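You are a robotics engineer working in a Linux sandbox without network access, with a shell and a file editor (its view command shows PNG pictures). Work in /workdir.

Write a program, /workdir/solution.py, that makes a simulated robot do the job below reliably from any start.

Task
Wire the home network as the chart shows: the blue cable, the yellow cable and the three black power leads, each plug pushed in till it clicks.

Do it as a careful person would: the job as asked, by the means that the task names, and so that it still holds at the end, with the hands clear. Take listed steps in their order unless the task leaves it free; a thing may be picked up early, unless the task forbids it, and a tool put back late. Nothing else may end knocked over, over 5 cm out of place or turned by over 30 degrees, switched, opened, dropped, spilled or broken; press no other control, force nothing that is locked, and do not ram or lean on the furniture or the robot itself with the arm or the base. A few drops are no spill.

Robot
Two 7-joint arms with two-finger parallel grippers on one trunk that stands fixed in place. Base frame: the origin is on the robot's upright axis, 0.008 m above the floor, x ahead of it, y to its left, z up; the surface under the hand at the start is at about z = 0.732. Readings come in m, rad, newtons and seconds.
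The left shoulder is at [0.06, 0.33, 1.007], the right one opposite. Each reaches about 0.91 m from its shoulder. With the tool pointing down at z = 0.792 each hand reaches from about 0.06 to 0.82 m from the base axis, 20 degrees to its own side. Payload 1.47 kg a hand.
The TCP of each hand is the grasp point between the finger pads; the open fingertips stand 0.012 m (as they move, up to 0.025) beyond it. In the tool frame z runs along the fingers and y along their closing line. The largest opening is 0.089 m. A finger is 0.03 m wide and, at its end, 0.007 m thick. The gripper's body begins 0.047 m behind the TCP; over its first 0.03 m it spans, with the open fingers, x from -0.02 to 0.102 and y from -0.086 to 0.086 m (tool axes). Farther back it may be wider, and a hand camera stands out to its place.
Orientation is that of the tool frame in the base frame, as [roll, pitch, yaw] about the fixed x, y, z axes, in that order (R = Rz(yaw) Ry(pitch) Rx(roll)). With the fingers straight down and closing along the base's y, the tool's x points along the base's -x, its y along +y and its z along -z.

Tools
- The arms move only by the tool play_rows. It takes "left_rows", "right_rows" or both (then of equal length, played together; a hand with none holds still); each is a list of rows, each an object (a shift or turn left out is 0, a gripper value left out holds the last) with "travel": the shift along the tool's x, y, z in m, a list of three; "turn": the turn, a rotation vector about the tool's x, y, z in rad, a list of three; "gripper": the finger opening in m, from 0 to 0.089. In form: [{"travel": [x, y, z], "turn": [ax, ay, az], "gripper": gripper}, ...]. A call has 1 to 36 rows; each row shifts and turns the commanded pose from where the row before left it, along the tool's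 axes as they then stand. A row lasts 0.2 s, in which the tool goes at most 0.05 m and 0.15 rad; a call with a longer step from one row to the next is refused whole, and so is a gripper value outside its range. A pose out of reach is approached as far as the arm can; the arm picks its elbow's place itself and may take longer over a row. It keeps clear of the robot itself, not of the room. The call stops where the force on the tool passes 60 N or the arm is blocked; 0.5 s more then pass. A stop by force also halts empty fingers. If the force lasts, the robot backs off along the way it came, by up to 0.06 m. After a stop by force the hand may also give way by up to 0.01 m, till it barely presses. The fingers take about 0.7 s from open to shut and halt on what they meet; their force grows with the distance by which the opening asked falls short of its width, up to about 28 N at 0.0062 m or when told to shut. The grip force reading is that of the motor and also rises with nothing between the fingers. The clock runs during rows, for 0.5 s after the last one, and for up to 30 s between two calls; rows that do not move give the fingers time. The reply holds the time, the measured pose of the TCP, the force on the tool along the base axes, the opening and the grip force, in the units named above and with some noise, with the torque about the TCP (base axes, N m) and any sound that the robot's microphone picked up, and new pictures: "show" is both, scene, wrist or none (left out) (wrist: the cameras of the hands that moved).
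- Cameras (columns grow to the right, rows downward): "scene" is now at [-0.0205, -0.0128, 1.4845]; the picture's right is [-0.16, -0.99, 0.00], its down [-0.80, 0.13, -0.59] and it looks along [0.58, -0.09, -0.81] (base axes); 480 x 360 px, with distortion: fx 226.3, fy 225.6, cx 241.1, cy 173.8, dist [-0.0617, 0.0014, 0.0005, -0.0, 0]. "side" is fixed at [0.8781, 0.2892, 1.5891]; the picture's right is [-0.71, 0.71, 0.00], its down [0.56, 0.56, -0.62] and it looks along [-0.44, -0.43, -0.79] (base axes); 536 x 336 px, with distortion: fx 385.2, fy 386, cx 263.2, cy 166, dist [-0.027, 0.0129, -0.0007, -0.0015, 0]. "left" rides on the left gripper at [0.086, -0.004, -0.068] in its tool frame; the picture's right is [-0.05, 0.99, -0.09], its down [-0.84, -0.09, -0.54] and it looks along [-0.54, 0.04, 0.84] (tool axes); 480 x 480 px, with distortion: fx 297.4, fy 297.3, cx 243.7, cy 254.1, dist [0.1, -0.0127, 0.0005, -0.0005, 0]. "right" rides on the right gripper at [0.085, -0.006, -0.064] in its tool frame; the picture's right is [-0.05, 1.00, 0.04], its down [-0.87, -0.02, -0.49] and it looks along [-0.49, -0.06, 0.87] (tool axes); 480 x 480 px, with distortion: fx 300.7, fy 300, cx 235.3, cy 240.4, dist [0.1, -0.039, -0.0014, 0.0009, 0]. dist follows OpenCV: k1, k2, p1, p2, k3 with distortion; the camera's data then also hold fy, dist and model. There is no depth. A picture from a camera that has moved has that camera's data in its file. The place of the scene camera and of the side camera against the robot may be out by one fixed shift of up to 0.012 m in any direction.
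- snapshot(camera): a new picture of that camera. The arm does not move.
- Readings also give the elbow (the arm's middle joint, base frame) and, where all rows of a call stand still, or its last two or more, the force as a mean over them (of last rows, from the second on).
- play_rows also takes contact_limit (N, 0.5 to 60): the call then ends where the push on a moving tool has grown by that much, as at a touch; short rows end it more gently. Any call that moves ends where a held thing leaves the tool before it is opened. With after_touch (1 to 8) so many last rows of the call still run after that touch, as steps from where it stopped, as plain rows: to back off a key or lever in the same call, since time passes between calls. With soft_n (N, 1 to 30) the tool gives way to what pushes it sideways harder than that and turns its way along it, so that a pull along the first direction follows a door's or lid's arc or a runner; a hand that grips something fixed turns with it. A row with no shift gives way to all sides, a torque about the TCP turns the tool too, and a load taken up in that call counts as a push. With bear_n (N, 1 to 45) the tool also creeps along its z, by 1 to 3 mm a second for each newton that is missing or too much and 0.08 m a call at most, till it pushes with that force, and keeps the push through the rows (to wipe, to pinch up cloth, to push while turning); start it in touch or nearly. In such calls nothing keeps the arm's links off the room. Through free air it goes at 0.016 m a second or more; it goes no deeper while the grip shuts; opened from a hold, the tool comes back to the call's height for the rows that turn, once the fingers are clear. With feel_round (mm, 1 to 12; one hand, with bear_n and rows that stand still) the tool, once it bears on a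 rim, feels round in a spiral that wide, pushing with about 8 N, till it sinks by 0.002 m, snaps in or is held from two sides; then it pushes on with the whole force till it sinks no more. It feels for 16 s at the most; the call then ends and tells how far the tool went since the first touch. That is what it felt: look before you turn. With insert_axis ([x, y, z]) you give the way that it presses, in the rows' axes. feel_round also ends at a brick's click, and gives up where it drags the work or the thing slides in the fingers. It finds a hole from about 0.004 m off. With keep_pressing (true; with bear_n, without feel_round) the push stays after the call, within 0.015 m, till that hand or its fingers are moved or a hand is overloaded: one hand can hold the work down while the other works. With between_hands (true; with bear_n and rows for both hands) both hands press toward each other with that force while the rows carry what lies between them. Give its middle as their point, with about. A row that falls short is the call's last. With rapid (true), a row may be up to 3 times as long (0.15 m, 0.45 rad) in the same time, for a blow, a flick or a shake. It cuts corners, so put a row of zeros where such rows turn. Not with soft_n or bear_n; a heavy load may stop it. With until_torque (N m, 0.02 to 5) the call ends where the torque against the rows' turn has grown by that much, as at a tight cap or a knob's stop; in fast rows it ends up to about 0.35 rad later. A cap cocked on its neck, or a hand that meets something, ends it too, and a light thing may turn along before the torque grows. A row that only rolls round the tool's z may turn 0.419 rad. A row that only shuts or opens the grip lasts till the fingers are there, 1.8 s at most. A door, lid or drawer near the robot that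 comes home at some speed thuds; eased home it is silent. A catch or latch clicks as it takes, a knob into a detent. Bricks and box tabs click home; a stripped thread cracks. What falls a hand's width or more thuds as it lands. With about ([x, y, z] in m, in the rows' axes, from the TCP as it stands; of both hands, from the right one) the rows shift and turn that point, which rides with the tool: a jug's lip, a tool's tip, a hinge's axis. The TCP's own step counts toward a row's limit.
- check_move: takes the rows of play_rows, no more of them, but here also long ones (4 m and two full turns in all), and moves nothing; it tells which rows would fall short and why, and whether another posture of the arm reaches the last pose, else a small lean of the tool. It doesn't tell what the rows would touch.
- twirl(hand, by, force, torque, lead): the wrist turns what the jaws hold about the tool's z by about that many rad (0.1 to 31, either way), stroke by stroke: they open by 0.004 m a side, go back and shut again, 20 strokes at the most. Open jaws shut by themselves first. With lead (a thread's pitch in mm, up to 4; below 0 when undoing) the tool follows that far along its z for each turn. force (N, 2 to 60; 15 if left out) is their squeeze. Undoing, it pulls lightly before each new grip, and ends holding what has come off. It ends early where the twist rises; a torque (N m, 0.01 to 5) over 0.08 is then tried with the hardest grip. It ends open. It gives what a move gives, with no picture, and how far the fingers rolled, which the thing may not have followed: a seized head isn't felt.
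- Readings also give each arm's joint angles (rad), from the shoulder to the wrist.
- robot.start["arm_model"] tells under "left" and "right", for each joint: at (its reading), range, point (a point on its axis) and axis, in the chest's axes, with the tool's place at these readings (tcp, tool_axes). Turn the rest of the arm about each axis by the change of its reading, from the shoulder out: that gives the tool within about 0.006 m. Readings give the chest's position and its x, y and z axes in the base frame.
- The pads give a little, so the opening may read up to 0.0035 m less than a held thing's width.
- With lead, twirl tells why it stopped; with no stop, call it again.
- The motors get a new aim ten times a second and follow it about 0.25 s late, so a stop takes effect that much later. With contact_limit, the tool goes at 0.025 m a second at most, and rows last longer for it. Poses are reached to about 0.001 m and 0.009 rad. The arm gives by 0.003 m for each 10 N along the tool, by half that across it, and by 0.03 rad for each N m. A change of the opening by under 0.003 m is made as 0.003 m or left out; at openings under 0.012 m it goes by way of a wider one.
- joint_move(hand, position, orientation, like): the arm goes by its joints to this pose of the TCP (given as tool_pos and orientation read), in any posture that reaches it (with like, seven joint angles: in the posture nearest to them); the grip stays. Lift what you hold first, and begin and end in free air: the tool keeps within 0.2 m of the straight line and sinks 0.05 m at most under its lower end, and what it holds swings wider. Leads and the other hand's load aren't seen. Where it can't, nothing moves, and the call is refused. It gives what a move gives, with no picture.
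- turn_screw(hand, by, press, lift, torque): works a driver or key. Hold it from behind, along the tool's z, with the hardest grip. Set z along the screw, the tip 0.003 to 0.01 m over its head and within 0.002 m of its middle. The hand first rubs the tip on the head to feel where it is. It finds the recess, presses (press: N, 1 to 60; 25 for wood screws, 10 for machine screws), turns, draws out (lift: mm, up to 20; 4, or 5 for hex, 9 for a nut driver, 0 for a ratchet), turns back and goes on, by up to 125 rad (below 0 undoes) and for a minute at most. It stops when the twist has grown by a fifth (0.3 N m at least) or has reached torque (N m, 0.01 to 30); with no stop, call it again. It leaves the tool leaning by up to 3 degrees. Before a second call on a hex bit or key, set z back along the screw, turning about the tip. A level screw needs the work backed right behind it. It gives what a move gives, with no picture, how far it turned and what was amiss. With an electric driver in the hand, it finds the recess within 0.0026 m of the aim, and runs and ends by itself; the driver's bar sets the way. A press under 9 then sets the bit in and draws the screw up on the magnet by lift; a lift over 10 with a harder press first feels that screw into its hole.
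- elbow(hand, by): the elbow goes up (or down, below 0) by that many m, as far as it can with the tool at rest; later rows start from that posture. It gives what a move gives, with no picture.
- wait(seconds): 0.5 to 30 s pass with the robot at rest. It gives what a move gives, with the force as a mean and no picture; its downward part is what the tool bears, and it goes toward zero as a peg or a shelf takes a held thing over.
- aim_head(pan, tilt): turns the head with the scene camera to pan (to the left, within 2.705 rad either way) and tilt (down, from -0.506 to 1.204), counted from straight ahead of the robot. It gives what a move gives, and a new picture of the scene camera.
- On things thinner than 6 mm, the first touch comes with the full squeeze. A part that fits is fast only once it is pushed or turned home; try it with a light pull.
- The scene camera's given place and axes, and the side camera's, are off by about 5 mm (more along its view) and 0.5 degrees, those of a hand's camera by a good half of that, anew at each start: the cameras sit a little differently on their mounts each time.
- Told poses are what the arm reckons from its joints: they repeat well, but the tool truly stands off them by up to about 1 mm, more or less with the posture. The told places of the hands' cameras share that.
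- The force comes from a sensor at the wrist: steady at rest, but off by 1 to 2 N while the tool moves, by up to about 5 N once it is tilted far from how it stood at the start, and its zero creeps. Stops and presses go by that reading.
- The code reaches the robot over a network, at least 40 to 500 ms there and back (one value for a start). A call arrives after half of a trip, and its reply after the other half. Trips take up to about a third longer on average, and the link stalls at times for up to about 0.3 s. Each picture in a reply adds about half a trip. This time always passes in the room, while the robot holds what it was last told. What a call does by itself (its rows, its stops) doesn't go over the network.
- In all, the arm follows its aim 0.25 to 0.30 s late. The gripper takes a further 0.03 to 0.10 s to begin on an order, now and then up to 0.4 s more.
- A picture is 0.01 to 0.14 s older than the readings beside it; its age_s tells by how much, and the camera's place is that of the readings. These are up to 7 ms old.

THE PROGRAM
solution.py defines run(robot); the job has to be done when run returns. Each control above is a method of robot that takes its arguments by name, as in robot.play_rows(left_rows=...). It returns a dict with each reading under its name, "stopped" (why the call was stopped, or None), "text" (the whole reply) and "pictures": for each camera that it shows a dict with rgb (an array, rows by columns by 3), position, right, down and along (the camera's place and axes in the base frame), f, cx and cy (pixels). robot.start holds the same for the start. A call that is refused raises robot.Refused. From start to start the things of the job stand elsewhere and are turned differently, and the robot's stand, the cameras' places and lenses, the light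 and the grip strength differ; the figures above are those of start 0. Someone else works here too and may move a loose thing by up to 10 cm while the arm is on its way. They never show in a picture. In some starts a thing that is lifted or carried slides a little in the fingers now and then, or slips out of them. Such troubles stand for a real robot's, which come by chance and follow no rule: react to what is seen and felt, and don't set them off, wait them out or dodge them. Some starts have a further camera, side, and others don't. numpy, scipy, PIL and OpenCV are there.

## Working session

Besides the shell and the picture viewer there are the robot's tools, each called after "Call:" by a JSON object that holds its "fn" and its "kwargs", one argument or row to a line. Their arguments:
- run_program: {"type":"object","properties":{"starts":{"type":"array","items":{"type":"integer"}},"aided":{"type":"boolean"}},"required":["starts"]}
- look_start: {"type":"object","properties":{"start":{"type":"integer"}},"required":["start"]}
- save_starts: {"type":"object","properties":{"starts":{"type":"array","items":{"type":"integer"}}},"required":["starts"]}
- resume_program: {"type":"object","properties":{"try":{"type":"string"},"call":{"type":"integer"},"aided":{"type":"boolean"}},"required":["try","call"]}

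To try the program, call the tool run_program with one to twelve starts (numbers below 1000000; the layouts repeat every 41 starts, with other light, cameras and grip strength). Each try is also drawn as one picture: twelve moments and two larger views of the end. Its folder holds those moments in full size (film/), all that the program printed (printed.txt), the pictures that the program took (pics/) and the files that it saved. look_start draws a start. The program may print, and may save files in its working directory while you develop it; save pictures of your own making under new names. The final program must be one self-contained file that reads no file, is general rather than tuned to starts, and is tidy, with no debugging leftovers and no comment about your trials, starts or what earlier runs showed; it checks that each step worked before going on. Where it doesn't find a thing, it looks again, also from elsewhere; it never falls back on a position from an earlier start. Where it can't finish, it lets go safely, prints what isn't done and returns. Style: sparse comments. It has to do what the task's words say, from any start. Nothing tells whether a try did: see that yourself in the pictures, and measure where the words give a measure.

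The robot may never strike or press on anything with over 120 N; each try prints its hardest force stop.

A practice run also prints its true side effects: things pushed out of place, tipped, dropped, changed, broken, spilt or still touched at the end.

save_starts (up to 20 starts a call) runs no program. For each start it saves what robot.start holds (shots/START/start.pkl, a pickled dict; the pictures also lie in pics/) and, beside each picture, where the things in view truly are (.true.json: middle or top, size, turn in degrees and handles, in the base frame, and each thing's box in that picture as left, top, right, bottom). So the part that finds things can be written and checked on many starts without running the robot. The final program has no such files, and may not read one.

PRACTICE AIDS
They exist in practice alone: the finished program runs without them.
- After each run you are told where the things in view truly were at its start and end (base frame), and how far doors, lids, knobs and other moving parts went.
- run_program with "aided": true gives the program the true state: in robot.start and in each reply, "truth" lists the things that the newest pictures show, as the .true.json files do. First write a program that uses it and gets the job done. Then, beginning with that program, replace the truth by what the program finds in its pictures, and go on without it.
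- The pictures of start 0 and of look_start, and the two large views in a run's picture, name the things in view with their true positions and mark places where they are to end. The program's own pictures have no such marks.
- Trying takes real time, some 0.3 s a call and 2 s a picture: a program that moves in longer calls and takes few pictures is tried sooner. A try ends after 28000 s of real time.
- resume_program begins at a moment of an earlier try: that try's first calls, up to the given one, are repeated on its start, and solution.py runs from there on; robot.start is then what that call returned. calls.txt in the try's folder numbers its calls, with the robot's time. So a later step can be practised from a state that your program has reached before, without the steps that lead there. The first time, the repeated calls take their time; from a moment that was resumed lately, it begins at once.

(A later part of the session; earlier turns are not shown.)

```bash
        for along in np.linspace(along, last, int(abs(last - along) / 0.02) + 2)[1:]:
            arrived = self.arms.move({hold.hand: [hold.at(bench.point(along, max(out, 0.08), 0.035), yaw)]}, step=0.01)
            self.held()
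            if not self.holding() or not arrived:
                return None
            now = watch()
            came = ((now - before) * unit(plug.place - before)).sum(1)
            apart = np.linalg.norm(now - plug.place, axis=1)
            dbg('tug', round(along, 3), came * 1000, apart, [round(o.match, 2) for o in others])
            for other, distance in zip(others, apart):
                if other.match and distance > plug.kind.length + 0.015:
                    plug.strangers.add(other)
                    other.strangers.add(plug)
            ranked = sorted(((c, other) for c, other in zip(came, others) if other not in plug.strangers),
                            key=lambda pair: -pair[0])
            if not ranked:
                return None
            if ranked[0][0] > (0.008 if len(ranked) == 1 else max(0.035, 3 * ranked[1][0])):
                return ranked[0][1]
        return ranked[0][1] if len(ranked) == 1 or ranked[0][0] > max(0.015, 4 * ranked[1][0]) else None

    def choose_lead(self, link):
        """Settles which two plugs make the link. One of them may be in hand afterwards."""
        colour, *sockets = link

        def along(plug):
            return self.bench.coordinates(plug.place)[0]
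        free = [plug for plug in self.loose(colour) if plug.socket is None]
        if any(plug.pose is None for plug in free):
            return
        pair = sorted(free, key=along)
        if len(free) > 2:
            left, right = pair[:len(free) // 2], pair[len(free) // 2:]
            plug = max(free, key=lambda p: min(0.44 - abs(along(p) - 0.35), 0.2) + 0.2 * p.match - 0.08 * p.tries)
            if not self.fetch(plug, True):
                return
            pair = [plug, self.tug(right if plug in left else left)]
            dbg('PAIR', [p and tell(self, p) for p in pair])
            if pair[1] is None:
                return
        for plug, socket in zip(sorted(pair, key=along), sockets):
            plug.socket = socket

    # ---- plugging in

    def insert(self):
        """Pushes the held plug into its socket till it clicks, and lets go. Keeps hold of it if it doesn't."""
        arms, bench, hold = self.arms, self.bench, self.hold
        hand, plug, mouth = hold.hand, hold.plug, self.sockets[hold.plug.socket]

        def at(out, up=0.0):
            return hold.at(mouth + bench.out * out + UP * up, bench.yaw)

        def depth():
            return (mouth - self.held()[0]) @ bench.out

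        def push(force, step):
            further = plug.kind.nose - depth() + 0.003 + force * 0.00017
            arms.move({hand: [moved(arms.aim[hand], -bench.out * further)]}, step=step, contact_limit=force)
            dbg('push', force, 'depth %.1f' % (depth() * 1000), (arms.stance(hand) - at(0)) * 1000, arms.opening(hand))

        def clicked():
            return arms.sounds.count('snap') > clicks
        if not hold.firm or not self.fits_socket(hand, at(-plug.kind.nose)[None])[0]:
            return
        if not self.carry(at(0.08, 0.02), at(0.012, 0.018), at(0.008)):
            return
        dbg('before', tell(self, plug, True))
        clicks = arms.sounds.count('snap')
        push(22, 0.002)
        if not clicked() and depth() > 0.002:
            push(46, 0.001)
        if not clicked() and self.holding() and depth() < plug.kind.nose:
            arms.move({hand: [at(0.003)]}, step=0.003)
            arms.call('play_rows', **{hand + '_rows': [{}] * 3}, bear_n=25, feel_round=6, about=hold.tip.tolist(),
                      insert_axis=(-bench.out @ tool_axes(*at(0)[3:])).tolist())
            arms.aim[hand] = arms.stance(hand)
            dbg('FEEL', 'depth %.1f' % (depth() * 1000), (arms.stance(hand) - at(0)) * 1000, arms.opening(hand))
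            if not clicked():
                push(46, 0.001)
        if clicked():
            plug.seated = True
            dbg('SEATED', plug.socket)
            self.release()
        elif self.hold:
            arms.move({hand: [moved(arms.aim[hand], bench.out * 0.03)]}, step=0.003)
            self.holding()

    # ---- the whole job

    def step(self):
        """Does the next thing there is to do. Tells whether there was any."""
        cramped = [plug for plug in self.loose() if plug.match and plug.tries < 6 and plug.socket is None
                   and self.bench.coordinates(plug.place)[1] < ROOMY]
        waiting = [link for link in self.links
                   if sum(plug.seated and plug.socket in link[1:] for plug in self.plugs) < 2]
        if cramped:
            if self.fetch(max(cramped, key=lambda p: abs(self.bench.coordinates(p.place)[1]) - 0.02 * p.tries), False):
                self.lay_down()
        elif waiting:
            link = min(waiting, key=lambda one: sum(p.tries for p in self.loose() if p.socket in one[1:]) // 8)
            if not any(plug.socket in link[1:] for plug in self.plugs):
                self.choose_lead(link)
            ends = [plug for plug in self.loose() if plug.socket in link[1:]]
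            if ends and (self.hold or self.fetch(min(ends, key=lambda p: p.tries // 3), True)):
                self.insert()
            if self.hold:
                self.lay_down()
        return bool(waiting)

    def work(self):
        self.find_devices()
        self.read_links()
        self.survey()
        self.touch_table()
        for _ in range(45):
            if not self.step():
                return
            self.survey()

    def finish(self):
        if self.hold:
            self.set_down()
        if self.bench:
            self.park(*HANDS)


def run(robot):
    job = Wiring(robot)
    try:
        job.work()
    except (Stuck, robot.Refused) as reason:
        print('Stopped:', reason)
    job.finish()
    for plug in job.loose():
        print('Not done: a %s plug is not plugged in' % plug.colour)
E
cat > wrap.py <<'E'


import pickle as _pk, time as _tm, traceback as _tb
_run = run
class _Proxy:
    def __init__(s, robot):
        s._r = robot; s.start = robot.start; s.Refused = robot.Refused; s.t0 = _tm.time(); s.n = 0; s.t = 0; s.truth = {}
        s.f = open('log.pks', 'wb'); s._put('start', {}, robot.start)
    def _put(s, name, k, r):
        r = dict(r)
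        r['pictures'] = {c: {**p, 'rgb': cv2.imencode('.jpg', p['rgb'][..., ::-1], [1, 96, cv2.IMWRITE_JPEG_SAMPLING_FACTOR, cv2.IMWRITE_JPEG_SAMPLING_FACTOR_444])[1], 'jpg': 1} for c, p in (r.get('pictures') or {}).items()}
        if r.get('truth'): s.truth[s.n] = r['truth']
        tag = '/'.join(f.name for f in _tb.extract_stack()[-8:-2] if f.name not in ('call', 'move', 'run', '<module>', 'view', 'work', 'step'))
        _pk.dump((tag, name, r, k), s.f); s.f.flush()
    def __getattr__(s, name):
        def f(**k):
            r = getattr(s._r, name)(**k); s.n += 1; s._put(name, k, r); s.t = r.get('t', s.t)
            if r.get('heard'): dbg('HEARD', r['heard'])
            if r.get('stopped') and 'changed by as much' not in r['stopped']: dbg('STOP', r['stopped'][:170])
            if name == 'joint_move': dbg('JOINT_MOVE')
            for l in r['text'].split('\n'):
                if 'out of reach' in l: dbg('SHORT', l[:250])
            return r
        return f
def tell(job, p, fine=False):
    if p.pose is None: return None
    s, d, h = job.bench.coordinates(p.place) * 1000
    o = '%s%d(%d,%d,%d,%d m%.2f' % (p.colour[2], job.plugs.index(p), s, d, h, np.degrees(wrap(p.pose[3] - job.bench.yaw)), p.match)
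    T = [t for n, ts in _P.truth.items() if n > _P.n - (1 if fine else 4) for t in ts if 'plug' in t['name'] and p.colour in t['name']]
    if T:
        t = min(T, key=lambda t: np.linalg.norm(t['centre'] - p.place)); a = heading(np.radians(t['yaw'] + 90))
        e = (p.place - t['centre'] + a * .0015 * (p.colour != 'black')) * 1000; ay = np.degrees(wrap(p.pose[3] - np.radians(t['yaw'] + 90)))
        if fine or np.linalg.norm(e) > 8 or abs(ay) > 20: o += ' %s %.1f %.1f %.1f %d t%d' % ('e' if np.linalg.norm(e) < 3 and abs(ay) < 6 else 'ERR', e @ a, np.cross(a, e)[2], e[2], ay, t['tilt'])
    return o + ')'
def dbg(*a):
    with np.printoptions(precision=3, suppress=True, linewidth=400):
        print('[c%d t%.0f r%.0f]' % (_P.n, _P.t, _tm.time() - _P.t0), *[round(float(x), 4) if isinstance(x, float) else x for x in a], flush=True, file=_D)
_step = Wiring.step
def _logged_step(job):
    with open('state.pks', 'ab') as f:
        _pk.dump((_P.n, job.bench.row, job.bench.table, job.sockets, job.links, job.arms.shift, job.arms.eye, dict(job.arms.aim),
                  [{**vars(p), 'strangers': [job.plugs.index(q) for q in p.strangers]} for p in job.plugs]), f)
    if _tm.time() - _P.t0 > _LIMIT: raise Stuck('dev time limit')
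    return _step(job)
Wiring.step = _logged_step
_LIMIT = 2400
def run(robot):
    global _P, _D
    _D = open('dbg.txt', 'w'); _P = _Proxy(robot)
    _run(_P)
    print('real time %.0f' % (_tm.time() - _P.t0))
E
python3 - <<'E'
s=open('/workdir/dev/util.py').read()
s=s.replace("p['rgb']=cv2.imdecode(p['rgb'],1)","p['rgb']=cv2.imdecode(p['rgb'],1)[...,::-1 if p.get('jpg') else 1]")
open('/workdir/dev/util.py','w').write(s)
E
cat > build.sh <<'E'
cd /workdir/dev; sh mk.sh; cat src.py wrap.py > ../solution.py; cd ..; python3 -c "import solution"
E
sh build.sh; python3 -c "
import cv2;print(cv2.IMWRITE_JPEG_SAMPLING_FACTOR_444)"; python3 t_plug.py | grep -v '^ '; df -h /workdir | tail -1; du -sh ../runs/010_start1/*
```

```text
1118481
1 a0.89 a0.89 a0.79 a0.76 a0.71 a0.68 a0.36X a0.35X a0.33X a0.33X a0.33X a0.32X a0.31X a0.31X a0.28X a0.24X a0.24X a0.23X a0.21X a0.20X l0.92 l0.83 u0.92 0.6
3 a0.90 a0.81 a0.76 a0.76 a0.71 a0.70 a0.46X a0.38X a0.38X a0.37X a0.37X a0.37X a0.34X a0.34X a0.34X a0.29X a0.29X a0.28X a0.24X a0.22X a0.22X a0.21X a0.21X l0.83 l0.61 u0.98 u0.87 0.5
5 a0.86 a0.79 a0.77 a0.76 a0.74 a0.73 a0.38X a0.36X a0.35X a0.33X a0.30X a0.25X a0.23X a0.22X a0.21X a0.21X a0.20X a0.20X a0.20X a0.20X l0.91 l0.88 u0.99 u0.91 0.5
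6 a0.88 a0.79 a0.77 a0.72 a0.68 a0.44F a0.38X a0.37X a0.37X a0.36X a0.36X a0.35X a0.34X a0.30X a0.28X a0.26X a0.26X a0.25X a0.24X a0.22X a0.20X a0.20X a0.20X a0.20X l0.74 l0.66 u0.99 u0.72 0.4
19 a0.86 a0.85 a0.80 a0.79 a0.69 a0.67 a0.36X a0.36X a0.35X a0.35X a0.32X a0.25X a0.23X a0.21X a0.20X a0.20X l0.90 l0.77 u0.92 u0.87 0.4
24 a0.90 a0.87 a0.79 a0.76 a0.71 a0.67 a0.29X a0.22X a0.22X a0.22X a0.21X a0.21X a0.21X a0.21X a0.21X l0.86 l0.81 u0.99 u0.90 0.5
32 a0.82 a0.75 a0.74 a0.68 a0.56 a0.37X a0.34X a0.33 a0.25X a0.24X a0.21X a0.21X a0.20X a0.20X a0.20X l0.90 l0.83 u0.98 u0.84 0.4
40 a0.88 a0.85 a0.82 a0.80 a0.74 a0.63 a0.40X a0.39X a0.39X a0.38X a0.32X a0.25X a0.21X a0.21X a0.21X a0.21X a0.21X a0.21X a0.20X l0.96 l0.90 u0.91 u0.65 0.4
[-0.47 -0.02 -1.21 -0.04 -0.64  0.52  0.75] [0.7  0.99 0.95 1.   5.64 5.11 0.09]
/dev/vda        252G  2.2G   79G   3% /
4.0K	../runs/010_start1/calls.txt
8.0K	../runs/010_start1/dbg.txt
2.3M	../runs/010_start1/film
1.1M	../runs/010_start1/film.png
15M	../runs/010_start1/log.pks
4.0K	../runs/010_start1/meta.pkl
16M	../runs/010_start1/pics
4.0K	../runs/010_start1/printed.txt
20K	../runs/010_start1/solution.py
```

```bash
cd /workdir/dev && ls -la && cat build.sh mk.sh && wc -l p*.py wrap.py util.py && cat p1_cam.py p2_row.py
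```

```text
total 260
drwxr-xr-x 2 agent agent  4096 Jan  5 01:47 .
drwxr-xr-x 8 agent agent  4096 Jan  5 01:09 ..
-rw-r--r-- 1 agent agent  2191 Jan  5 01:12 base.py
-rw-r--r-- 1 agent agent   100 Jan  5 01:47 build.sh
-rw-r--r-- 1 agent agent    42 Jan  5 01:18 mk.sh
-rw-r--r-- 1 agent agent  2926 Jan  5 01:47 old_arms.py
-rw-r--r-- 1 agent agent 26198 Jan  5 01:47 old_src.py
-rw-r--r-- 1 agent agent  8271 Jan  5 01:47 p1_cam.py
-rw-r--r-- 1 agent agent  4959 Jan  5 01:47 p2_row.py
-rw-r--r-- 1 agent agent  2745 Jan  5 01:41 p3_chart.py
-rw-r--r-- 1 agent agent  9776 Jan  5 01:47 p4_plugs.py
-rw-r--r-- 1 agent agent  5078 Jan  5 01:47 p5_arms.py
-rw-r--r-- 1 agent agent  4548 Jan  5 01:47 p6_plan.py
-rw-r--r-- 1 agent agent 27855 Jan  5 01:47 p7_job.py
-rw-r--r-- 1 agent agent  7413 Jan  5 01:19 rows.pkl
-rw-r--r-- 1 agent agent 63232 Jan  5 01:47 src.py
-rw-r--r-- 1 agent agent   685 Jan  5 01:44 t0.py
-rw-r--r-- 1 agent agent   291 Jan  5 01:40 t_chart.py
-rw-r--r-- 1 agent agent  2444 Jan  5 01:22 t_dev.py
-rw-r--r-- 1 agent agent  2565 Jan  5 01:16 t_fing.py
-rw-r--r-- 1 agent agent  1549 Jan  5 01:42 t_plug.py
-rw-r--r-- 1 agent agent  1014 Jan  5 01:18 t_row.py
-rw-r--r-- 1 agent agent  1065 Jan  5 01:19 t_row2.py
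-rw-r--r-- 1 agent agent  3528 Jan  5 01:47 util.py
-rw-r--r-- 1 agent agent  3037 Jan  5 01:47 wrap.py
-rw-r--r-- 1 agent agent  1361 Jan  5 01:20 x1.py
-rw-r--r-- 1 agent agent  4578 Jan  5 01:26 x2.py
-rw-r--r-- 1 agent agent  3286 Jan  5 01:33 x3.py
-rw-r--r-- 1 agent agent  2241 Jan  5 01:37 x4.py
cd /workdir/dev; sh mk.sh; cat src.py wrap.py > ../solution.py; cd ..; python3 -c "import solution"
cd /workdir/dev; cat p[0-9]_*.py > src.py
  195 p1_cam.py
  100 p2_row.py
   56 p3_chart.py
  202 p4_plugs.py
  109 p5_arms.py
   94 p6_plan.py
  537 p7_job.py
   51 wrap.py
   69 util.py
 1413 total
"""Wires the home network as its chart shows."""
import itertools
from dataclasses import dataclass, field

import cv2
import numpy as np
from scipy import ndimage
from scipy.optimize import least_squares, linear_sum_assignment
from scipy.spatial.transform import Rotation

HANDS = ('left', 'right')
SIDE = {'left': 1, 'right': -1}
OTHER = {'left': 'right', 'right': 'left'}
UP = np.array([0.0, 0.0, 1.0])
FINGERS_DOWN = np.diag([-1.0, 1.0, -1.0])
OPEN = 0.089


class Stuck(Exception):
    """The job can't go on."""


# ---------------------------------------------------------------- geometry

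def unit(v):
    return v / (np.linalg.norm(v, axis=-1, keepdims=True) + 1e-12)


def wrap(a):
    return (a + np.pi) % (2 * np.pi) - np.pi


def heading(yaw):
    return np.stack([np.cos(yaw), np.sin(yaw), np.zeros_like(yaw)], -1)


def tool_axes(yaw, tilt=0.0, lean=0.0):
    """Fingers down, pointing by tilt toward the heading yaw and by lean to its left; the camera is behind them."""
    return Rotation.from_euler('ZXY', np.stack(np.broadcast_arrays(yaw, lean, -tilt), -1)).as_matrix() @ FINGERS_DOWN


def stance(point, yaw, tilt=0.0, lean=0.0, of=(0, 0, 0)):
    """The hand's x, y, z, yaw, tilt, lean that put the tool frame's point `of` at `point`."""
    return np.r_[point - tool_axes(yaw, tilt, lean) @ np.array(of, float), yaw, tilt, lean]


def tool_pose(reading, hand):
    return (np.array(reading[hand + '_tool_pos'], float),
            Rotation.from_euler('xyz', reading[hand + '_orientation']).as_matrix())


def tip_reach(opening):
    return np.interp(opening, [0, 0.015, 0.026, 0.045, 0.07, OPEN], [0.0243, 0.0248, 0.0245, 0.0233, 0.0185, 0.012])


def span(reach, step):
    n = int(round(reach / step))
    return np.arange(-n, n + 1) * step


def lattice(*axes):
    return np.stack(np.meshgrid(*axes, indexing='ij'), -1).reshape(-1, len(axes))


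def climb(score, start, steps, rounds):
    """Maximises score, which rates many parameter rows at once, on ever finer grids."""
    best, steps = np.array(start, float), np.array(steps, float)
    moves = lattice(*[[0, -1, 1] if s else [0] for s in steps])
    value = -np.inf
    for _ in range(rounds):
        for _ in range(6):
            values = score(best + moves * steps)
            k = int(values.argmax())
            best, value = best + moves[k] * steps, float(values[k])
            if k == 0:
                break
        steps = steps / 2
    return best, value


def placed(points, poses):
    """Points under poses given as rows of x, y, z, yaw."""
    c, s = np.cos(poses[:, 3:4]), np.sin(poses[:, 3:4])
    x, y, z = np.moveaxis(points, -1, 0)
    return np.stack([poses[:, :1] + c * x - s * y, poses[:, 1:2] + s * x + c * y, poses[:, 2:3] + z], -1)


def disc(radius):
    r = span(np.floor(radius), 1)
    return (np.hypot(r[:, None], r[None]) <= radius).astype(np.uint8)


def blur(image, sigma):
    return cv2.GaussianBlur(image, (0, 0), sigma)


# ---------------------------------------------------------------- cameras

def read_pixels(image, uv, outside=0.0):
    uv = np.asarray(uv, np.float32)
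    flat = uv.reshape(-1, 2)
    rows = np.pad(flat, ((0, -len(flat) % 1024), (0, 0))).reshape(-1, 1024, 2)
    got = cv2.remap(image, rows, None, cv2.INTER_LINEAR, borderValue=(outside,) * 4)
    return got.reshape((-1,) + image.shape[2:])[:len(flat)].reshape(uv.shape[:-1] + image.shape[2:])


class View:
    """A hand camera's picture. shift corrects the camera's told place, in tool axes."""

    def __init__(self, reading, hand, shift=(0, 0, 0)):
        picture = reading['pictures'][hand]
        self.hand = hand
        self.tcp, self.tool = tool_pose(reading, hand)
        self.opening = reading[hand + '_grip_width']
        self.rgb = np.asarray(picture['rgb'], np.float32)
        self.grey = self.rgb.mean(2)
        self.eye = np.array(picture['position'], float) + self.tool @ np.array(shift, float)
        u, _, vt = np.linalg.svd(np.array([picture[k] for k in ('right', 'down', 'along')], float))
        self.axes = u @ vt
        self.focal = picture['f'], picture.get('fy', picture['f'])
        self.centre = picture['cx'], picture['cy']
        self.dist = [float(k) for k in picture.get('dist', np.zeros(5))]
        self.clear = self._beside_fingers()

    def pixel(self, points):
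        c = (np.asarray(points) - self.eye) @ self.axes.T
        depth = np.maximum(c[..., 2], 0.002)
        x, y = c[..., 0] / depth, c[..., 1] / depth
        shrink = np.minimum(1, 1.6 / np.maximum(np.hypot(x, y), 1e-6))
        x, y = x * shrink, y * shrink
        r = x * x + y * y
        k1, k2, p1, p2, k3 = self.dist
        gain = 1 + r * (k1 + r * (k2 + r * k3))
        u = (x * gain + 2 * p1 * x * y + p2 * (r + 2 * x * x)) / shrink
        v = (y * gain + 2 * p2 * x * y + p1 * (r + 2 * y * y)) / shrink
        return np.stack([self.focal[0] * u + self.centre[0], self.focal[1] * v + self.centre[1]], -1)

    def _beside_fingers(self):
        mask = np.ones(self.grey.shape, np.uint8)
        y, z = self.opening / 2, tip_reach(self.opening)
        for side in (1, -1):
            for box in (([-0.0175, 0.0175], [y - 0.001, y + 0.010], [z - 0.04, z + 0.001]),
                        ([-0.0185, 0.0185], [y + 0.001, y + 0.017], [z - 0.04, z - 0.011]),
                        ([-0.02, 0.02], [y - 0.004, y + 0.03], [z - 0.055, z - 0.036]),
                        ([-0.02, 0.02], [0.0, 0.09], [z - 0.085, z - 0.055])):
                corners = np.clip(self.pixel((lattice(*box) * [1, side, 1]) @ self.tool.T + self.tcp), -2e4, 2e4)
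                cv2.fillConvexPoly(mask, cv2.convexHull(corners.astype(np.int32)), 0)
        return mask.astype(bool)

    def masked(self, image):
        clear = self.clear if image.ndim == 2 else self.clear[..., None]
        return np.where(clear, image, np.nan).astype(np.float32)

    def brightness(self, sigma):
        return self.masked(np.log(blur(self.grey, sigma) + 12))

    def at(self, image, points):
        return read_pixels(image, self.pixel(points), np.nan)


def finger_edges(opening):
    """Points on the fingers' outline in the tool frame, with the outline's tangents and outward directions."""
    y, z = opening / 2, tip_reach(opening)
    edges = (((-0.0152, y, z - 0.02), (-0.0152, y, z - 0.005), (-1, 0, 0), 10),
             ((-0.011, y, z - 0.0005), (0.011, y, z - 0.0005), (0, 0, 1), 14),
             ((0.015, y + 0.003, z - 0.0011), (0.015, y + 0.006, z - 0.0011), (0, 0, 1), 5),
             ((0.015, y + 0.0071, z - 0.015), (0.015, y + 0.0071, z - 0.003), (0, 1, 0), 12))
    rows = [np.array([p, np.subtract(b, a), out]) * [1, side, 1]
            for side in (1, -1) for a, b, out, n in edges for p in np.linspace(a, b, n)]
    return np.moveaxis(np.array(rows), 1, 0)


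def camera_shift(view):
    """How far the camera truly sits from its told place, going by the open fingers; and the fit's quality."""
    points, tangent, outward = finger_edges(view.opening) @ view.tool.T
    points = points + view.tcp
    uv = view.pixel(points)
    normal = unit((view.pixel(points + 0.01 * tangent) - uv)[:, ::-1] * [1, -1])
    normal *= np.sign(((view.pixel(points + 1e-4 * outward) - uv) * normal).sum(1))[:, None]
    light = np.log(blur(view.grey, 1) + 10)
    shifts = lattice(span(0.009, 0.00075), span(0.009, 0.00075), span(0.018, 0.0015)) @ view.axes
    uv = view.pixel(points - shifts[:, None])
    contrast = np.clip(read_pixels(light, uv + 2 * normal) - read_pixels(light, uv - 2 * normal), -0.5, 0.5)
    shift = shifts[contrast.mean(1).argmax()]
    across, soft = span(4, 0.25), blur(view.grey, 0.7)
    for _ in range(2):
        uv = view.pixel(points - shift)
        profile = read_pixels(soft, uv[:, None] + across[:, None] * normal[:, None])
        slope = np.maximum(np.gradient(profile, axis=1), 0) ** 3
        found = uv + ((slope * across).sum(1) / (slope.sum(1) + 1e-9))[:, None] * normal
        weight = np.clip((profile[:, -1] - profile[:, 0]) / 30, 0, 1)
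        fit = least_squares(lambda mm: ((view.pixel(points - mm / 1000) - found) * normal).sum(1) * weight,
                            shift * 1000, loss='cauchy', f_scale=0.4)
        shift = fit.x / 1000
    return shift, float(np.mean((np.abs(fit.fun) < 0.8) & (weight > 0.4)))


# ---------------------------------------------------------------- the row of devices

# Row frame: origin at the first socket, x into the devices, y to the left, z up.
SOCKET_Y = -0.001 * np.array([0, 60, 154, 197.8, 241.5, 287.2, 383, 430.8, 478.6, 574.5, 620.1, 660, 700])
SOCKET_ROUND = np.array([1, 0, 0, 0, 0, 1, 1, 1, 1, 1, 0, 0, 0], bool)
SOCKET_DEVICE = np.array([0, 0, 1, 1, 1, 1, 2, 2, 2, 3, 3, 3, 3])
DEVICE_Y = -0.001 * np.array([[-30, 98], [127, 316], [356, 506], [552, 723]])
SOCKET_HEIGHT = 0.0445
DEVICE_TOP = 0.026


def body_pairs():
    """Pairs of points of which the first looks brighter: the white devices against their surroundings."""
    tv, modem, battery, router = DEVICE_Y
    pairs = []
    for white, other in ((modem, tv), (router, battery)):
        for y, far in zip(np.linspace(white[0] - 0.015, white[1] + 0.015, 5),
                          np.linspace(other[0] - 0.015, other[1] + 0.015, 5)):
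            pairs += [((0, y, 0.012), (-0.002, y, -0.03)), ((0, y, 0.005), (0, far, 0.005)),
                      ((0.03, y, DEVICE_TOP), (0.03, far, DEVICE_TOP))]
        for y, out in ((white[0], 1), (white[1], -1)):
            pairs += [((x, y - out * 0.012, z), (x, y + out * 0.035, z)) for x, z in ((0, 0), (0.03, DEVICE_TOP))]
    pairs += [((-0.03, y, -SOCKET_HEIGHT), (-0.002, y, -0.03)) for y in np.linspace(0.02, -0.71, 14)]
    return np.array(pairs)


def socket_pairs(index, margin):
    """Pairs of points across the rim of a socket's dark hole."""
    if SOCKET_ROUND[index]:
        out = heading(np.arange(12) * np.pi / 6)[:, :2]
        rim = 0.0033 * out
    else:
        out = np.repeat([[1, 0], [-1, 0], [0, 1], [0, -1]], 3, 0)
        rim = (out + out[:, ::-1] * np.tile([-0.6, 0, 0.6], 4)[:, None]) * [0.0066, 0.0049]
    pairs = np.stack([rim + margin * out, rim - margin * out], 1) + [SOCKET_Y[index], 0]
    return np.pad(pairs, ((0, 0), (0, 0), (1, 0)))


def contrast(views, images, pairs, poses, cap):
    """For each pose and pair: the capped contrast summed over the views, and how many views show it."""
    points = placed(pairs.reshape(-1, 3), poses)
    total, count = 0, 0
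    for view, image in zip(views, images):
        values = view.at(image, points)
        step = np.clip(values[:, 0::2] - values[:, 1::2], -cap, cap) / cap
        total, count = total + np.nan_to_num(step), count + np.isfinite(step)
    return total, count


def pair_score(views, sigma, pairs, cap):
    images = [v.brightness(sigma) for v in views]

    def score(poses):
        total, count = contrast(views, images, pairs, poses, cap)
        return (total / np.maximum(count, 1)).mean(1)
    return score


def find_row(views):
    """The row's pose (x, y, z, yaw) from distant views, and how well its sockets match."""
    bodies = pair_score(views, 3.0, body_pairs(), 0.6)
    poses = lattice(np.arange(0.42, 0.9, 0.012), span(0.32, 0.02), [0.785], span(0.42, 0.03))
    poses[:, :3] -= heading(poses[:, 3] + np.pi / 2) * SOCKET_Y[-1] / 2
    values = np.concatenate([bodies(part) for part in np.array_split(poses, 16)])
    holes = pair_score(views, 0.8, np.concatenate([socket_pairs(i, 0.0025) for i in range(len(SOCKET_Y))]), 0.5)

    def both(p):
        return holes(p) + 0.5 * bodies(p)
    found = []
    for k in np.argsort(-values)[:3]:
        rough, _ = climb(bodies, poses[k], [0.006, 0.01, 0, 0.015], 2)
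        near = lattice(span(0.018, 0.003), span(0.024, 0.004), span(0.008, 0.008), span(0.03, 0.01))
        near[:, 0] += near[:, 3] * SOCKET_Y[-1] / 2 - near[:, 2]
        near = rough + near
        for j in np.argsort(-both(near))[:4]:
            found.append(climb(both, near[j], [0.002, 0.002, 0.002, 0.005], 3))
    pose = max(found, key=lambda f: f[1])[0]
    return pose, float(holes(pose[None])[0])


def find_sockets(views, row, device):
    """The places of one device's sockets from close views, and how well each matches."""
    members = np.flatnonzero(SOCKET_DEVICE == device)
    middle = np.array([0, SOCKET_Y[members].mean(), 0])
    whole = pair_score(views, 1.5, np.concatenate([socket_pairs(i, 0.002) for i in members]) - middle, 0.5)
    near = np.r_[placed(middle, row[None])[0, 0], row[3]] + lattice(
        span(0.028, 0.002), span(0.026, 0.002), span(0.016, 0.002), span(0.03, 0.03))
    values = np.concatenate([whole(part) for part in np.array_split(near, 8)])
    pose, _ = climb(whole, near[values.argmax()], [0.001, 0.001, 0.001, 0.015], 2)
    places, matches = [], []
    for i in members:
        own = np.array([0, SOCKET_Y[i], 0])
        guess = np.r_[placed(own - middle, pose[None])[0, 0], pose[3]]
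        guess, match = climb(pair_score(views, 1.0, socket_pairs(i, 0.0015) - own, 0.4), guess, [0.001] * 3 + [0], 1)
        guess, _ = climb(pair_score(views, 1.0, socket_pairs(i, 0.0007) - own, 1.5), guess, [0.0006] * 3 + [0], 4)
        places.append(guess[:3])
        matches.append(match)
    return np.array(places), np.array(matches)
```

```bash
cd /workdir/dev && cat p3_chart.py p4_plugs.py
```

```text
# ---------------------------------------------------------------- the chart

def chart_sheet(view, row):
    """The chart's ink, per colour channel, as seen square on at about a millimetre a pixel."""
    soft = blur(view.rgb, 0.6)
    ink = 1 - soft / (cv2.morphologyEx(blur(view.rgb, 1.2), cv2.MORPH_CLOSE, disc(8)) + 1)
    ink *= view.clear[..., None]
    middle = placed(np.array([0.23, SOCKET_Y[-1] / 2, 0.09]), row[None])[0, 0]
    down, along = np.meshgrid(span(0.14, 0.001), span(0.37, 0.001), indexing='ij')

    def sheet(image, yaw, lean):
        upward = UP * np.cos(lean) + heading(yaw) * np.sin(lean)
        points = middle + along[..., None] * heading(yaw - np.pi / 2) - down[..., None] * upward
        return np.nan_to_num(view.at(image, points))

    strokes = np.clip(ink.max(2) - 0.2, 0, None)

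    def straightness(poses):
        return np.array([sum((np.diff(flat.sum(k)) ** 2).sum() for k in (0, 1))
                         for flat in (sheet(strokes, *pose) for pose in poses)])
    poses = lattice(row[3] + span(0.24, 0.08), 0.3 + span(0.1, 0.1))
    return sheet(ink, *climb(straightness, poses[straightness(poses).argmax()], [0.04, 0.05], 3)[0])


def read_chart(view, row):
    """The chart's connections as (colour, socket, socket), or None if it isn't legible."""
    sheet = chart_sheet(view, row)
    ink, count = sheet.max(2), len(SOCKET_Y)
    solid = blur(cv2.erode(ink, np.ones((5, 5), np.uint8)), 1.0)
    peaks = solid * (solid == ndimage.maximum_filter1d(solid, 17, axis=1))
    top = int(np.sort(peaks, axis=1)[:, -count].argmax())
    squares = np.sort(np.argsort(peaks[top])[-count:])
    if peaks[top, squares].min() < 0.25:
        return None
    ends = {}
    for socket, x in enumerate(squares):
        leg = ink[top:, max(x - 3, 0):x + 4].max(1) > 0.3
        length = int(np.r_[ndimage.maximum_filter1d(leg, 17), False].argmin()) - 8
        if length > 15:
            ends[socket] = top + length - 2
    links = []
    for a, b in itertools.combinations(ends, 2):
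        if abs(ends[a] - ends[b]) <= 5:
            y = (ends[a] + ends[b]) // 2
            bar = sheet[y - 3:y + 4, squares[a]:squares[b]].max(0)
            red, _, blue = np.median(bar, 0)
            colour = 'yellow' if blue > red + 0.22 else 'blue' if red > blue + 0.22 else 'black'
            links.append((np.mean(bar.max(1) > 0.3), colour, a, b))
    wiring = []
    for drawn, colour, a, b in sorted(links, reverse=True):
        if drawn > 0.7 and a in ends and b in ends and SOCKET_ROUND[a] == SOCKET_ROUND[b] == (colour == 'black'):
            wiring.append((colour, a, b))
            del ends[a], ends[b]
    return wiring if sorted(w[0] for w in wiring) == ['black'] * 3 + ['blue', 'yellow'] else None


# ---------------------------------------------------------------- the table and the cables

@dataclass(frozen=True)
class Kind:
    half: tuple     # half the length, width and height of a plug's body
    nose: float     # length of its metal end
    relief: float   # radius of its strain relief
    cord: float     # radius of the cord
    length: float   # from plug to plug when taut


KINDS = {'black': Kind((0.014, 0.006, 0.006), 0.009, 0.0033, 0.00175, 0.563),
         'yellow': Kind((0.0145, 0.0075, 0.0065), 0.012, 0.004, 0.0025, 0.444),
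         'blue': Kind((0.0145, 0.0075, 0.0065), 0.012, 0.004, 0.0025, 0.604)}


@dataclass(eq=False)
class Plug:
    colour: str
    pose: np.ndarray = None     # middle of the body, then yaw, pitch and roll
    match: float = 0.0
    socket: int = None
    seated: bool = False
    tries: int = 0
    strangers: set = field(default_factory=set)     # plugs known to be on other leads

    @property
    def kind(self):
        return KINDS[self.colour]

    @property
    def place(self):
        return self.pose[:3]

    @property
    def axis(self):
        return plug_axes(self.pose)[:, 0]

    @property
    def tip(self):
        return self.place + self.axis * (self.kind.half[0] + self.kind.nose)


def plug_axes(poses):
    return Rotation.from_euler('ZYX', poses[..., 3:] * [1, -1, 1]).as_matrix()


class Bench:
    """Table coordinates: along the row from its first socket, out from the devices' faces, up from the table."""

    def __init__(self, row, table):
        self.row, self.yaw, self.table = row, row[3], table
        self.origin = np.r_[row[:2], table]
        self.along, self.out = heading(self.yaw - np.pi / 2), -heading(self.yaw)
        self.axes = np.array([self.along, self.out, UP])

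    def point(self, along, out, up):
        return np.stack(np.broadcast_arrays(along, out, up), -1) @ self.axes + self.origin

    def coordinates(self, points):
        return np.moveaxis((points - self.origin) @ self.axes.T, -1, 0)


def ramp(value, low, high):
    return np.clip((value - low) / (high - low), 0, 1)


def paint(view, bench):
    """Gives the view a map, from 0 to 1, for each cable colour and one for anything that isn't bare table."""
    red, green, blue = np.moveaxis(blur(view.rgb, 0.8) + 3, 2, 0)
    pale, warm = 2 * blue / (red + green), (red - blue) / (red + blue + 6)
    top = bench.point(*lattice(np.arange(-0.08, 0.78, 0.01), np.arange(0.02, 0.29, 0.01), [0]).T)
    usual = view.at(view.masked(np.dstack([pale, warm, red])), top)
    usual = usual[np.isfinite(usual[:, 0])]
    usual_pale, usual_warm, usual_red = np.median(usual, 0) if len(usual) else (0.75, 0.15, 140)
    width = int(np.clip(0.016 * view.focal[0] / (view.eye[2] - bench.table), 8, 60))
    ground = cv2.morphologyEx(cv2.medianBlur(np.minimum(red, 255).astype(np.uint8), 9), cv2.MORPH_CLOSE, disc(width))
    ground = np.minimum(blur(ground.astype(np.float32), width / 4), 1.2 * usual_red)
    maps = {'yellow': ramp(pale / usual_pale, 0.9, 0.45), 'blue': ramp(warm, -0.06, -0.28)}
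    maps['black'] = (ramp(red / ground, 0.8, 0.42) * ramp(warm, -0.22, -0.1)
                     * ramp(warm, usual_warm + 0.17, usual_warm + 0.03))
    maps['any'] = np.maximum(np.max(list(maps.values()), 0), ramp(red / ground, 0.7, 0.45))
    view.maps = {name: view.masked(image) for name, image in maps.items()}
    return view


def seen(views, name, points):
    return np.array([view.at(view.maps[name], points) for view in views])


def known_mean(values, axis=0):
    return np.nansum(values, axis) / np.maximum(np.isfinite(values).sum(axis), 1)


def occupied(views, points):
    """Low where at least one view sees the bare table through the point."""
    return np.nan_to_num(np.fmin.reduce(seen(views, 'any', points), 0), nan=0.5)


def outline_match(views, colour, poses, margin):
    """How well the outlines of a plug's body at these poses fit the views, up to about 1."""
    half, rounding = np.array(KINDS[colour].half), 0.0015
    centre, axes = poses[:, :3], np.moveaxis(plug_axes(poses), 2, 0)
    steps, fills = [], []
    for view in views:
        points, normals = [], []
        for i, stops in enumerate((np.linspace(-0.85, 0.85, 7), (-0.7, -0.55, 0.55, 0.7), (0,))):
            normal = unit(np.cross(axes[i], centre - view.eye))
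            rim = rounding * normal + sum(np.sign((normal * axes[j]).sum(1, keepdims=True))
                                          * (half[j] - rounding) * axes[j] for j in range(3) if j != i)
            points += [centre + stop * half[i] * axes[i] + side * rim for stop in stops for side in (1, -1)]
            normals += [normal, -normal] * len(stops)
        points, normals = np.array(points), np.array(normals) * margin
        inside, outside = view.at(view.maps[colour], np.array([points - normals, points + normals]))
        steps.append(inside - outside)
        fills.append(view.at(view.maps[colour], centre + span(0.01, 0.005)[:, None, None] * axes[0]))
    steps = known_mean(np.array(steps))
    sides, ends = steps[:14].mean(0), steps[14:].mean(0)
    return (sides + ends + 2 * np.minimum(sides, 1.5 * ends)) / 4 * known_mean(np.array(fills)).mean(0)


def tail_match(views, colour, pose):
    """How much the views show a strain relief and a cord behind a body at this pose."""
    kind, (ahead, left, _) = KINDS[colour], plug_axes(pose).T
    rear = pose[:3] - ahead * kind.half[0]
    back, side = lattice(np.arange(0.004, 0.0091, 0.001), span(kind.relief * 0.7, kind.relief * 0.35)).T
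    relief = known_mean(seen(views, colour, rear - back[:, None] * ahead + side[:, None] * left)).mean()
    fan = unit(span(0.6, 0.1)[:, None] * left - ahead)
    cord = rear - 0.009 * ahead + fan[:, None] * np.arange(0.003, 0.016, 0.002)[:, None]
    return relief + known_mean(seen(views, colour, cord)).mean(1).max() / 2


def fit_plug(views, colour, place, heights, close):
    """The plug that best fits the views near place. Only close views tell its pitch and roll."""
    def score(margin):
        return lambda p: outline_match(views, colour, p, margin) - 0.05 * np.abs(p[:, 4:]).sum(1)
    poses = np.r_[place, 0, 0, 0] + lattice(
        span(0.006, 0.003), span(0.006, 0.003), heights, np.arange(12) * np.pi / 12, [0], [0])
    pose = poses[score(0.003)(poses).argmax()]
    pose, match = climb(score(0.002), pose, [0.002, 0.002, 0.002 * close, 0.13, 0, 0], 2)
    if close:
        pose, match = climb(score(0.0015), pose, [0.001, 0.001, 0.002, 0.05, 0.15, 0.25], 1)
        pose, _ = climb(score(0.0007), pose, [0.0005, 0.0005, 0.001, 0.025, 0.06, 0.12], 3)
    turned = np.r_[pose[:3], wrap(pose[3] + np.pi), -pose[4:]]
    tails = [tail_match(views, colour, p) for p in (pose, turned)]
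    return Plug(colour, (pose, turned)[int(np.argmax(tails))], match * (0.6 + 0.4 * ramp(max(tails), 0.4, 1.0)))


def find_plugs(views, colour, grid, close=False):
    """Plugs of a colour, the best first, near the points of a level grid 0.002 m fine."""
    blobs = blur(known_mean(seen(views, colour, grid)).astype(np.float32), 1.8)
    peaks = np.argwhere((blobs > 0.5) & (blobs == ndimage.maximum_filter(blobs, 5)))
    plugs, tried = [], []
    for peak in sorted(map(tuple, peaks), key=lambda p: -blobs[p]):
        if len(tried) < 40 and all(np.linalg.norm(grid[peak] - other) > 0.009 for other in tried):
            showing = [v for v in views if np.isfinite(v.at(v.maps[colour], grid[peak]))]
            plugs.append(fit_plug(showing, colour, grid[peak], [-0.004, 0, 0.004, 0.008] if close else [0], close))
            tried.append(grid[peak])
    plugs.sort(key=lambda p: -p.match)
    return [p for i, p in enumerate(plugs)
            if p.match > 0.2 and all(np.linalg.norm((p.place - q.place)[:2]) > 0.0105 for q in plugs[:i])]


def settle(views, bench, plug):
    """Refits a plug that lies about flat on the table as lying exactly so."""
    rest = bench.table + plug.kind.half[2]
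    if plug.place[2] - rest < 0.0012 and abs(plug.pose[4]) < 0.14:
        plug.pose, _ = climb(lambda poses: outline_match(views, plug.colour, poses, 0.0008),
                             np.r_[plug.pose[:2], rest, plug.pose[3], 0, 0], [0.0006, 0.0006, 0, 0.02, 0, 0], 3)
    plug.pose[2] = max(plug.pose[2], rest)


def follow(plugs, found):
    """Gives each known plug the pose of the found one that most likely is it."""
    def doubt(plug, other):
        if plug.pose is None:
            return 0.38
        moved = np.linalg.norm(plug.place - other.place) + 0.02 * abs(wrap(plug.pose[3] - other.pose[3]))
        return 0.15 + 0.3 * np.sqrt(min(moved / 0.3, 1))
    costs = [[doubt(plug, other) - other.match for other in found] + [0] * len(plugs) for plug in plugs]
    for i, j in zip(*linear_sum_assignment(costs)) if plugs else ():
        plugs[i].match = found[j].match if j < len(found) else 0.0
        if j < len(found):
            plugs[i].pose = found[j].pose


def trace_cord(views, bench, plug, length):
    """Points along a plug's cord, as rows of x, y, z and the cord's heading."""
    point, yaw = plug.place - plug.axis * (plug.kind.half[0] + 0.009), plug.pose[3] + np.pi
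    turns, steps, path, gap = span(0.77, 0.07), np.arange(0.004, 0.021, 0.002), [], 0
    while len(path) * 0.008 < length and gap < 4:
        point[2] = max(bench.table + plug.kind.cord, point[2] - 0.001)
        probes = point + heading(yaw + turns)[:, None] * steps[:, None]
        shown = np.average(known_mean(seen(views, plug.colour, probes)), 1, 0.028 - steps)
        best = (shown - 0.3 * turns ** 2).argmax()
        gap = gap + 1 if shown[best] < 0.25 else 0
        yaw += turns[best]
        point = point + 0.008 * heading(yaw)
        path.append(np.r_[point, yaw])
    return np.array(path[:len(path) - gap]).reshape(-1, 4)
```

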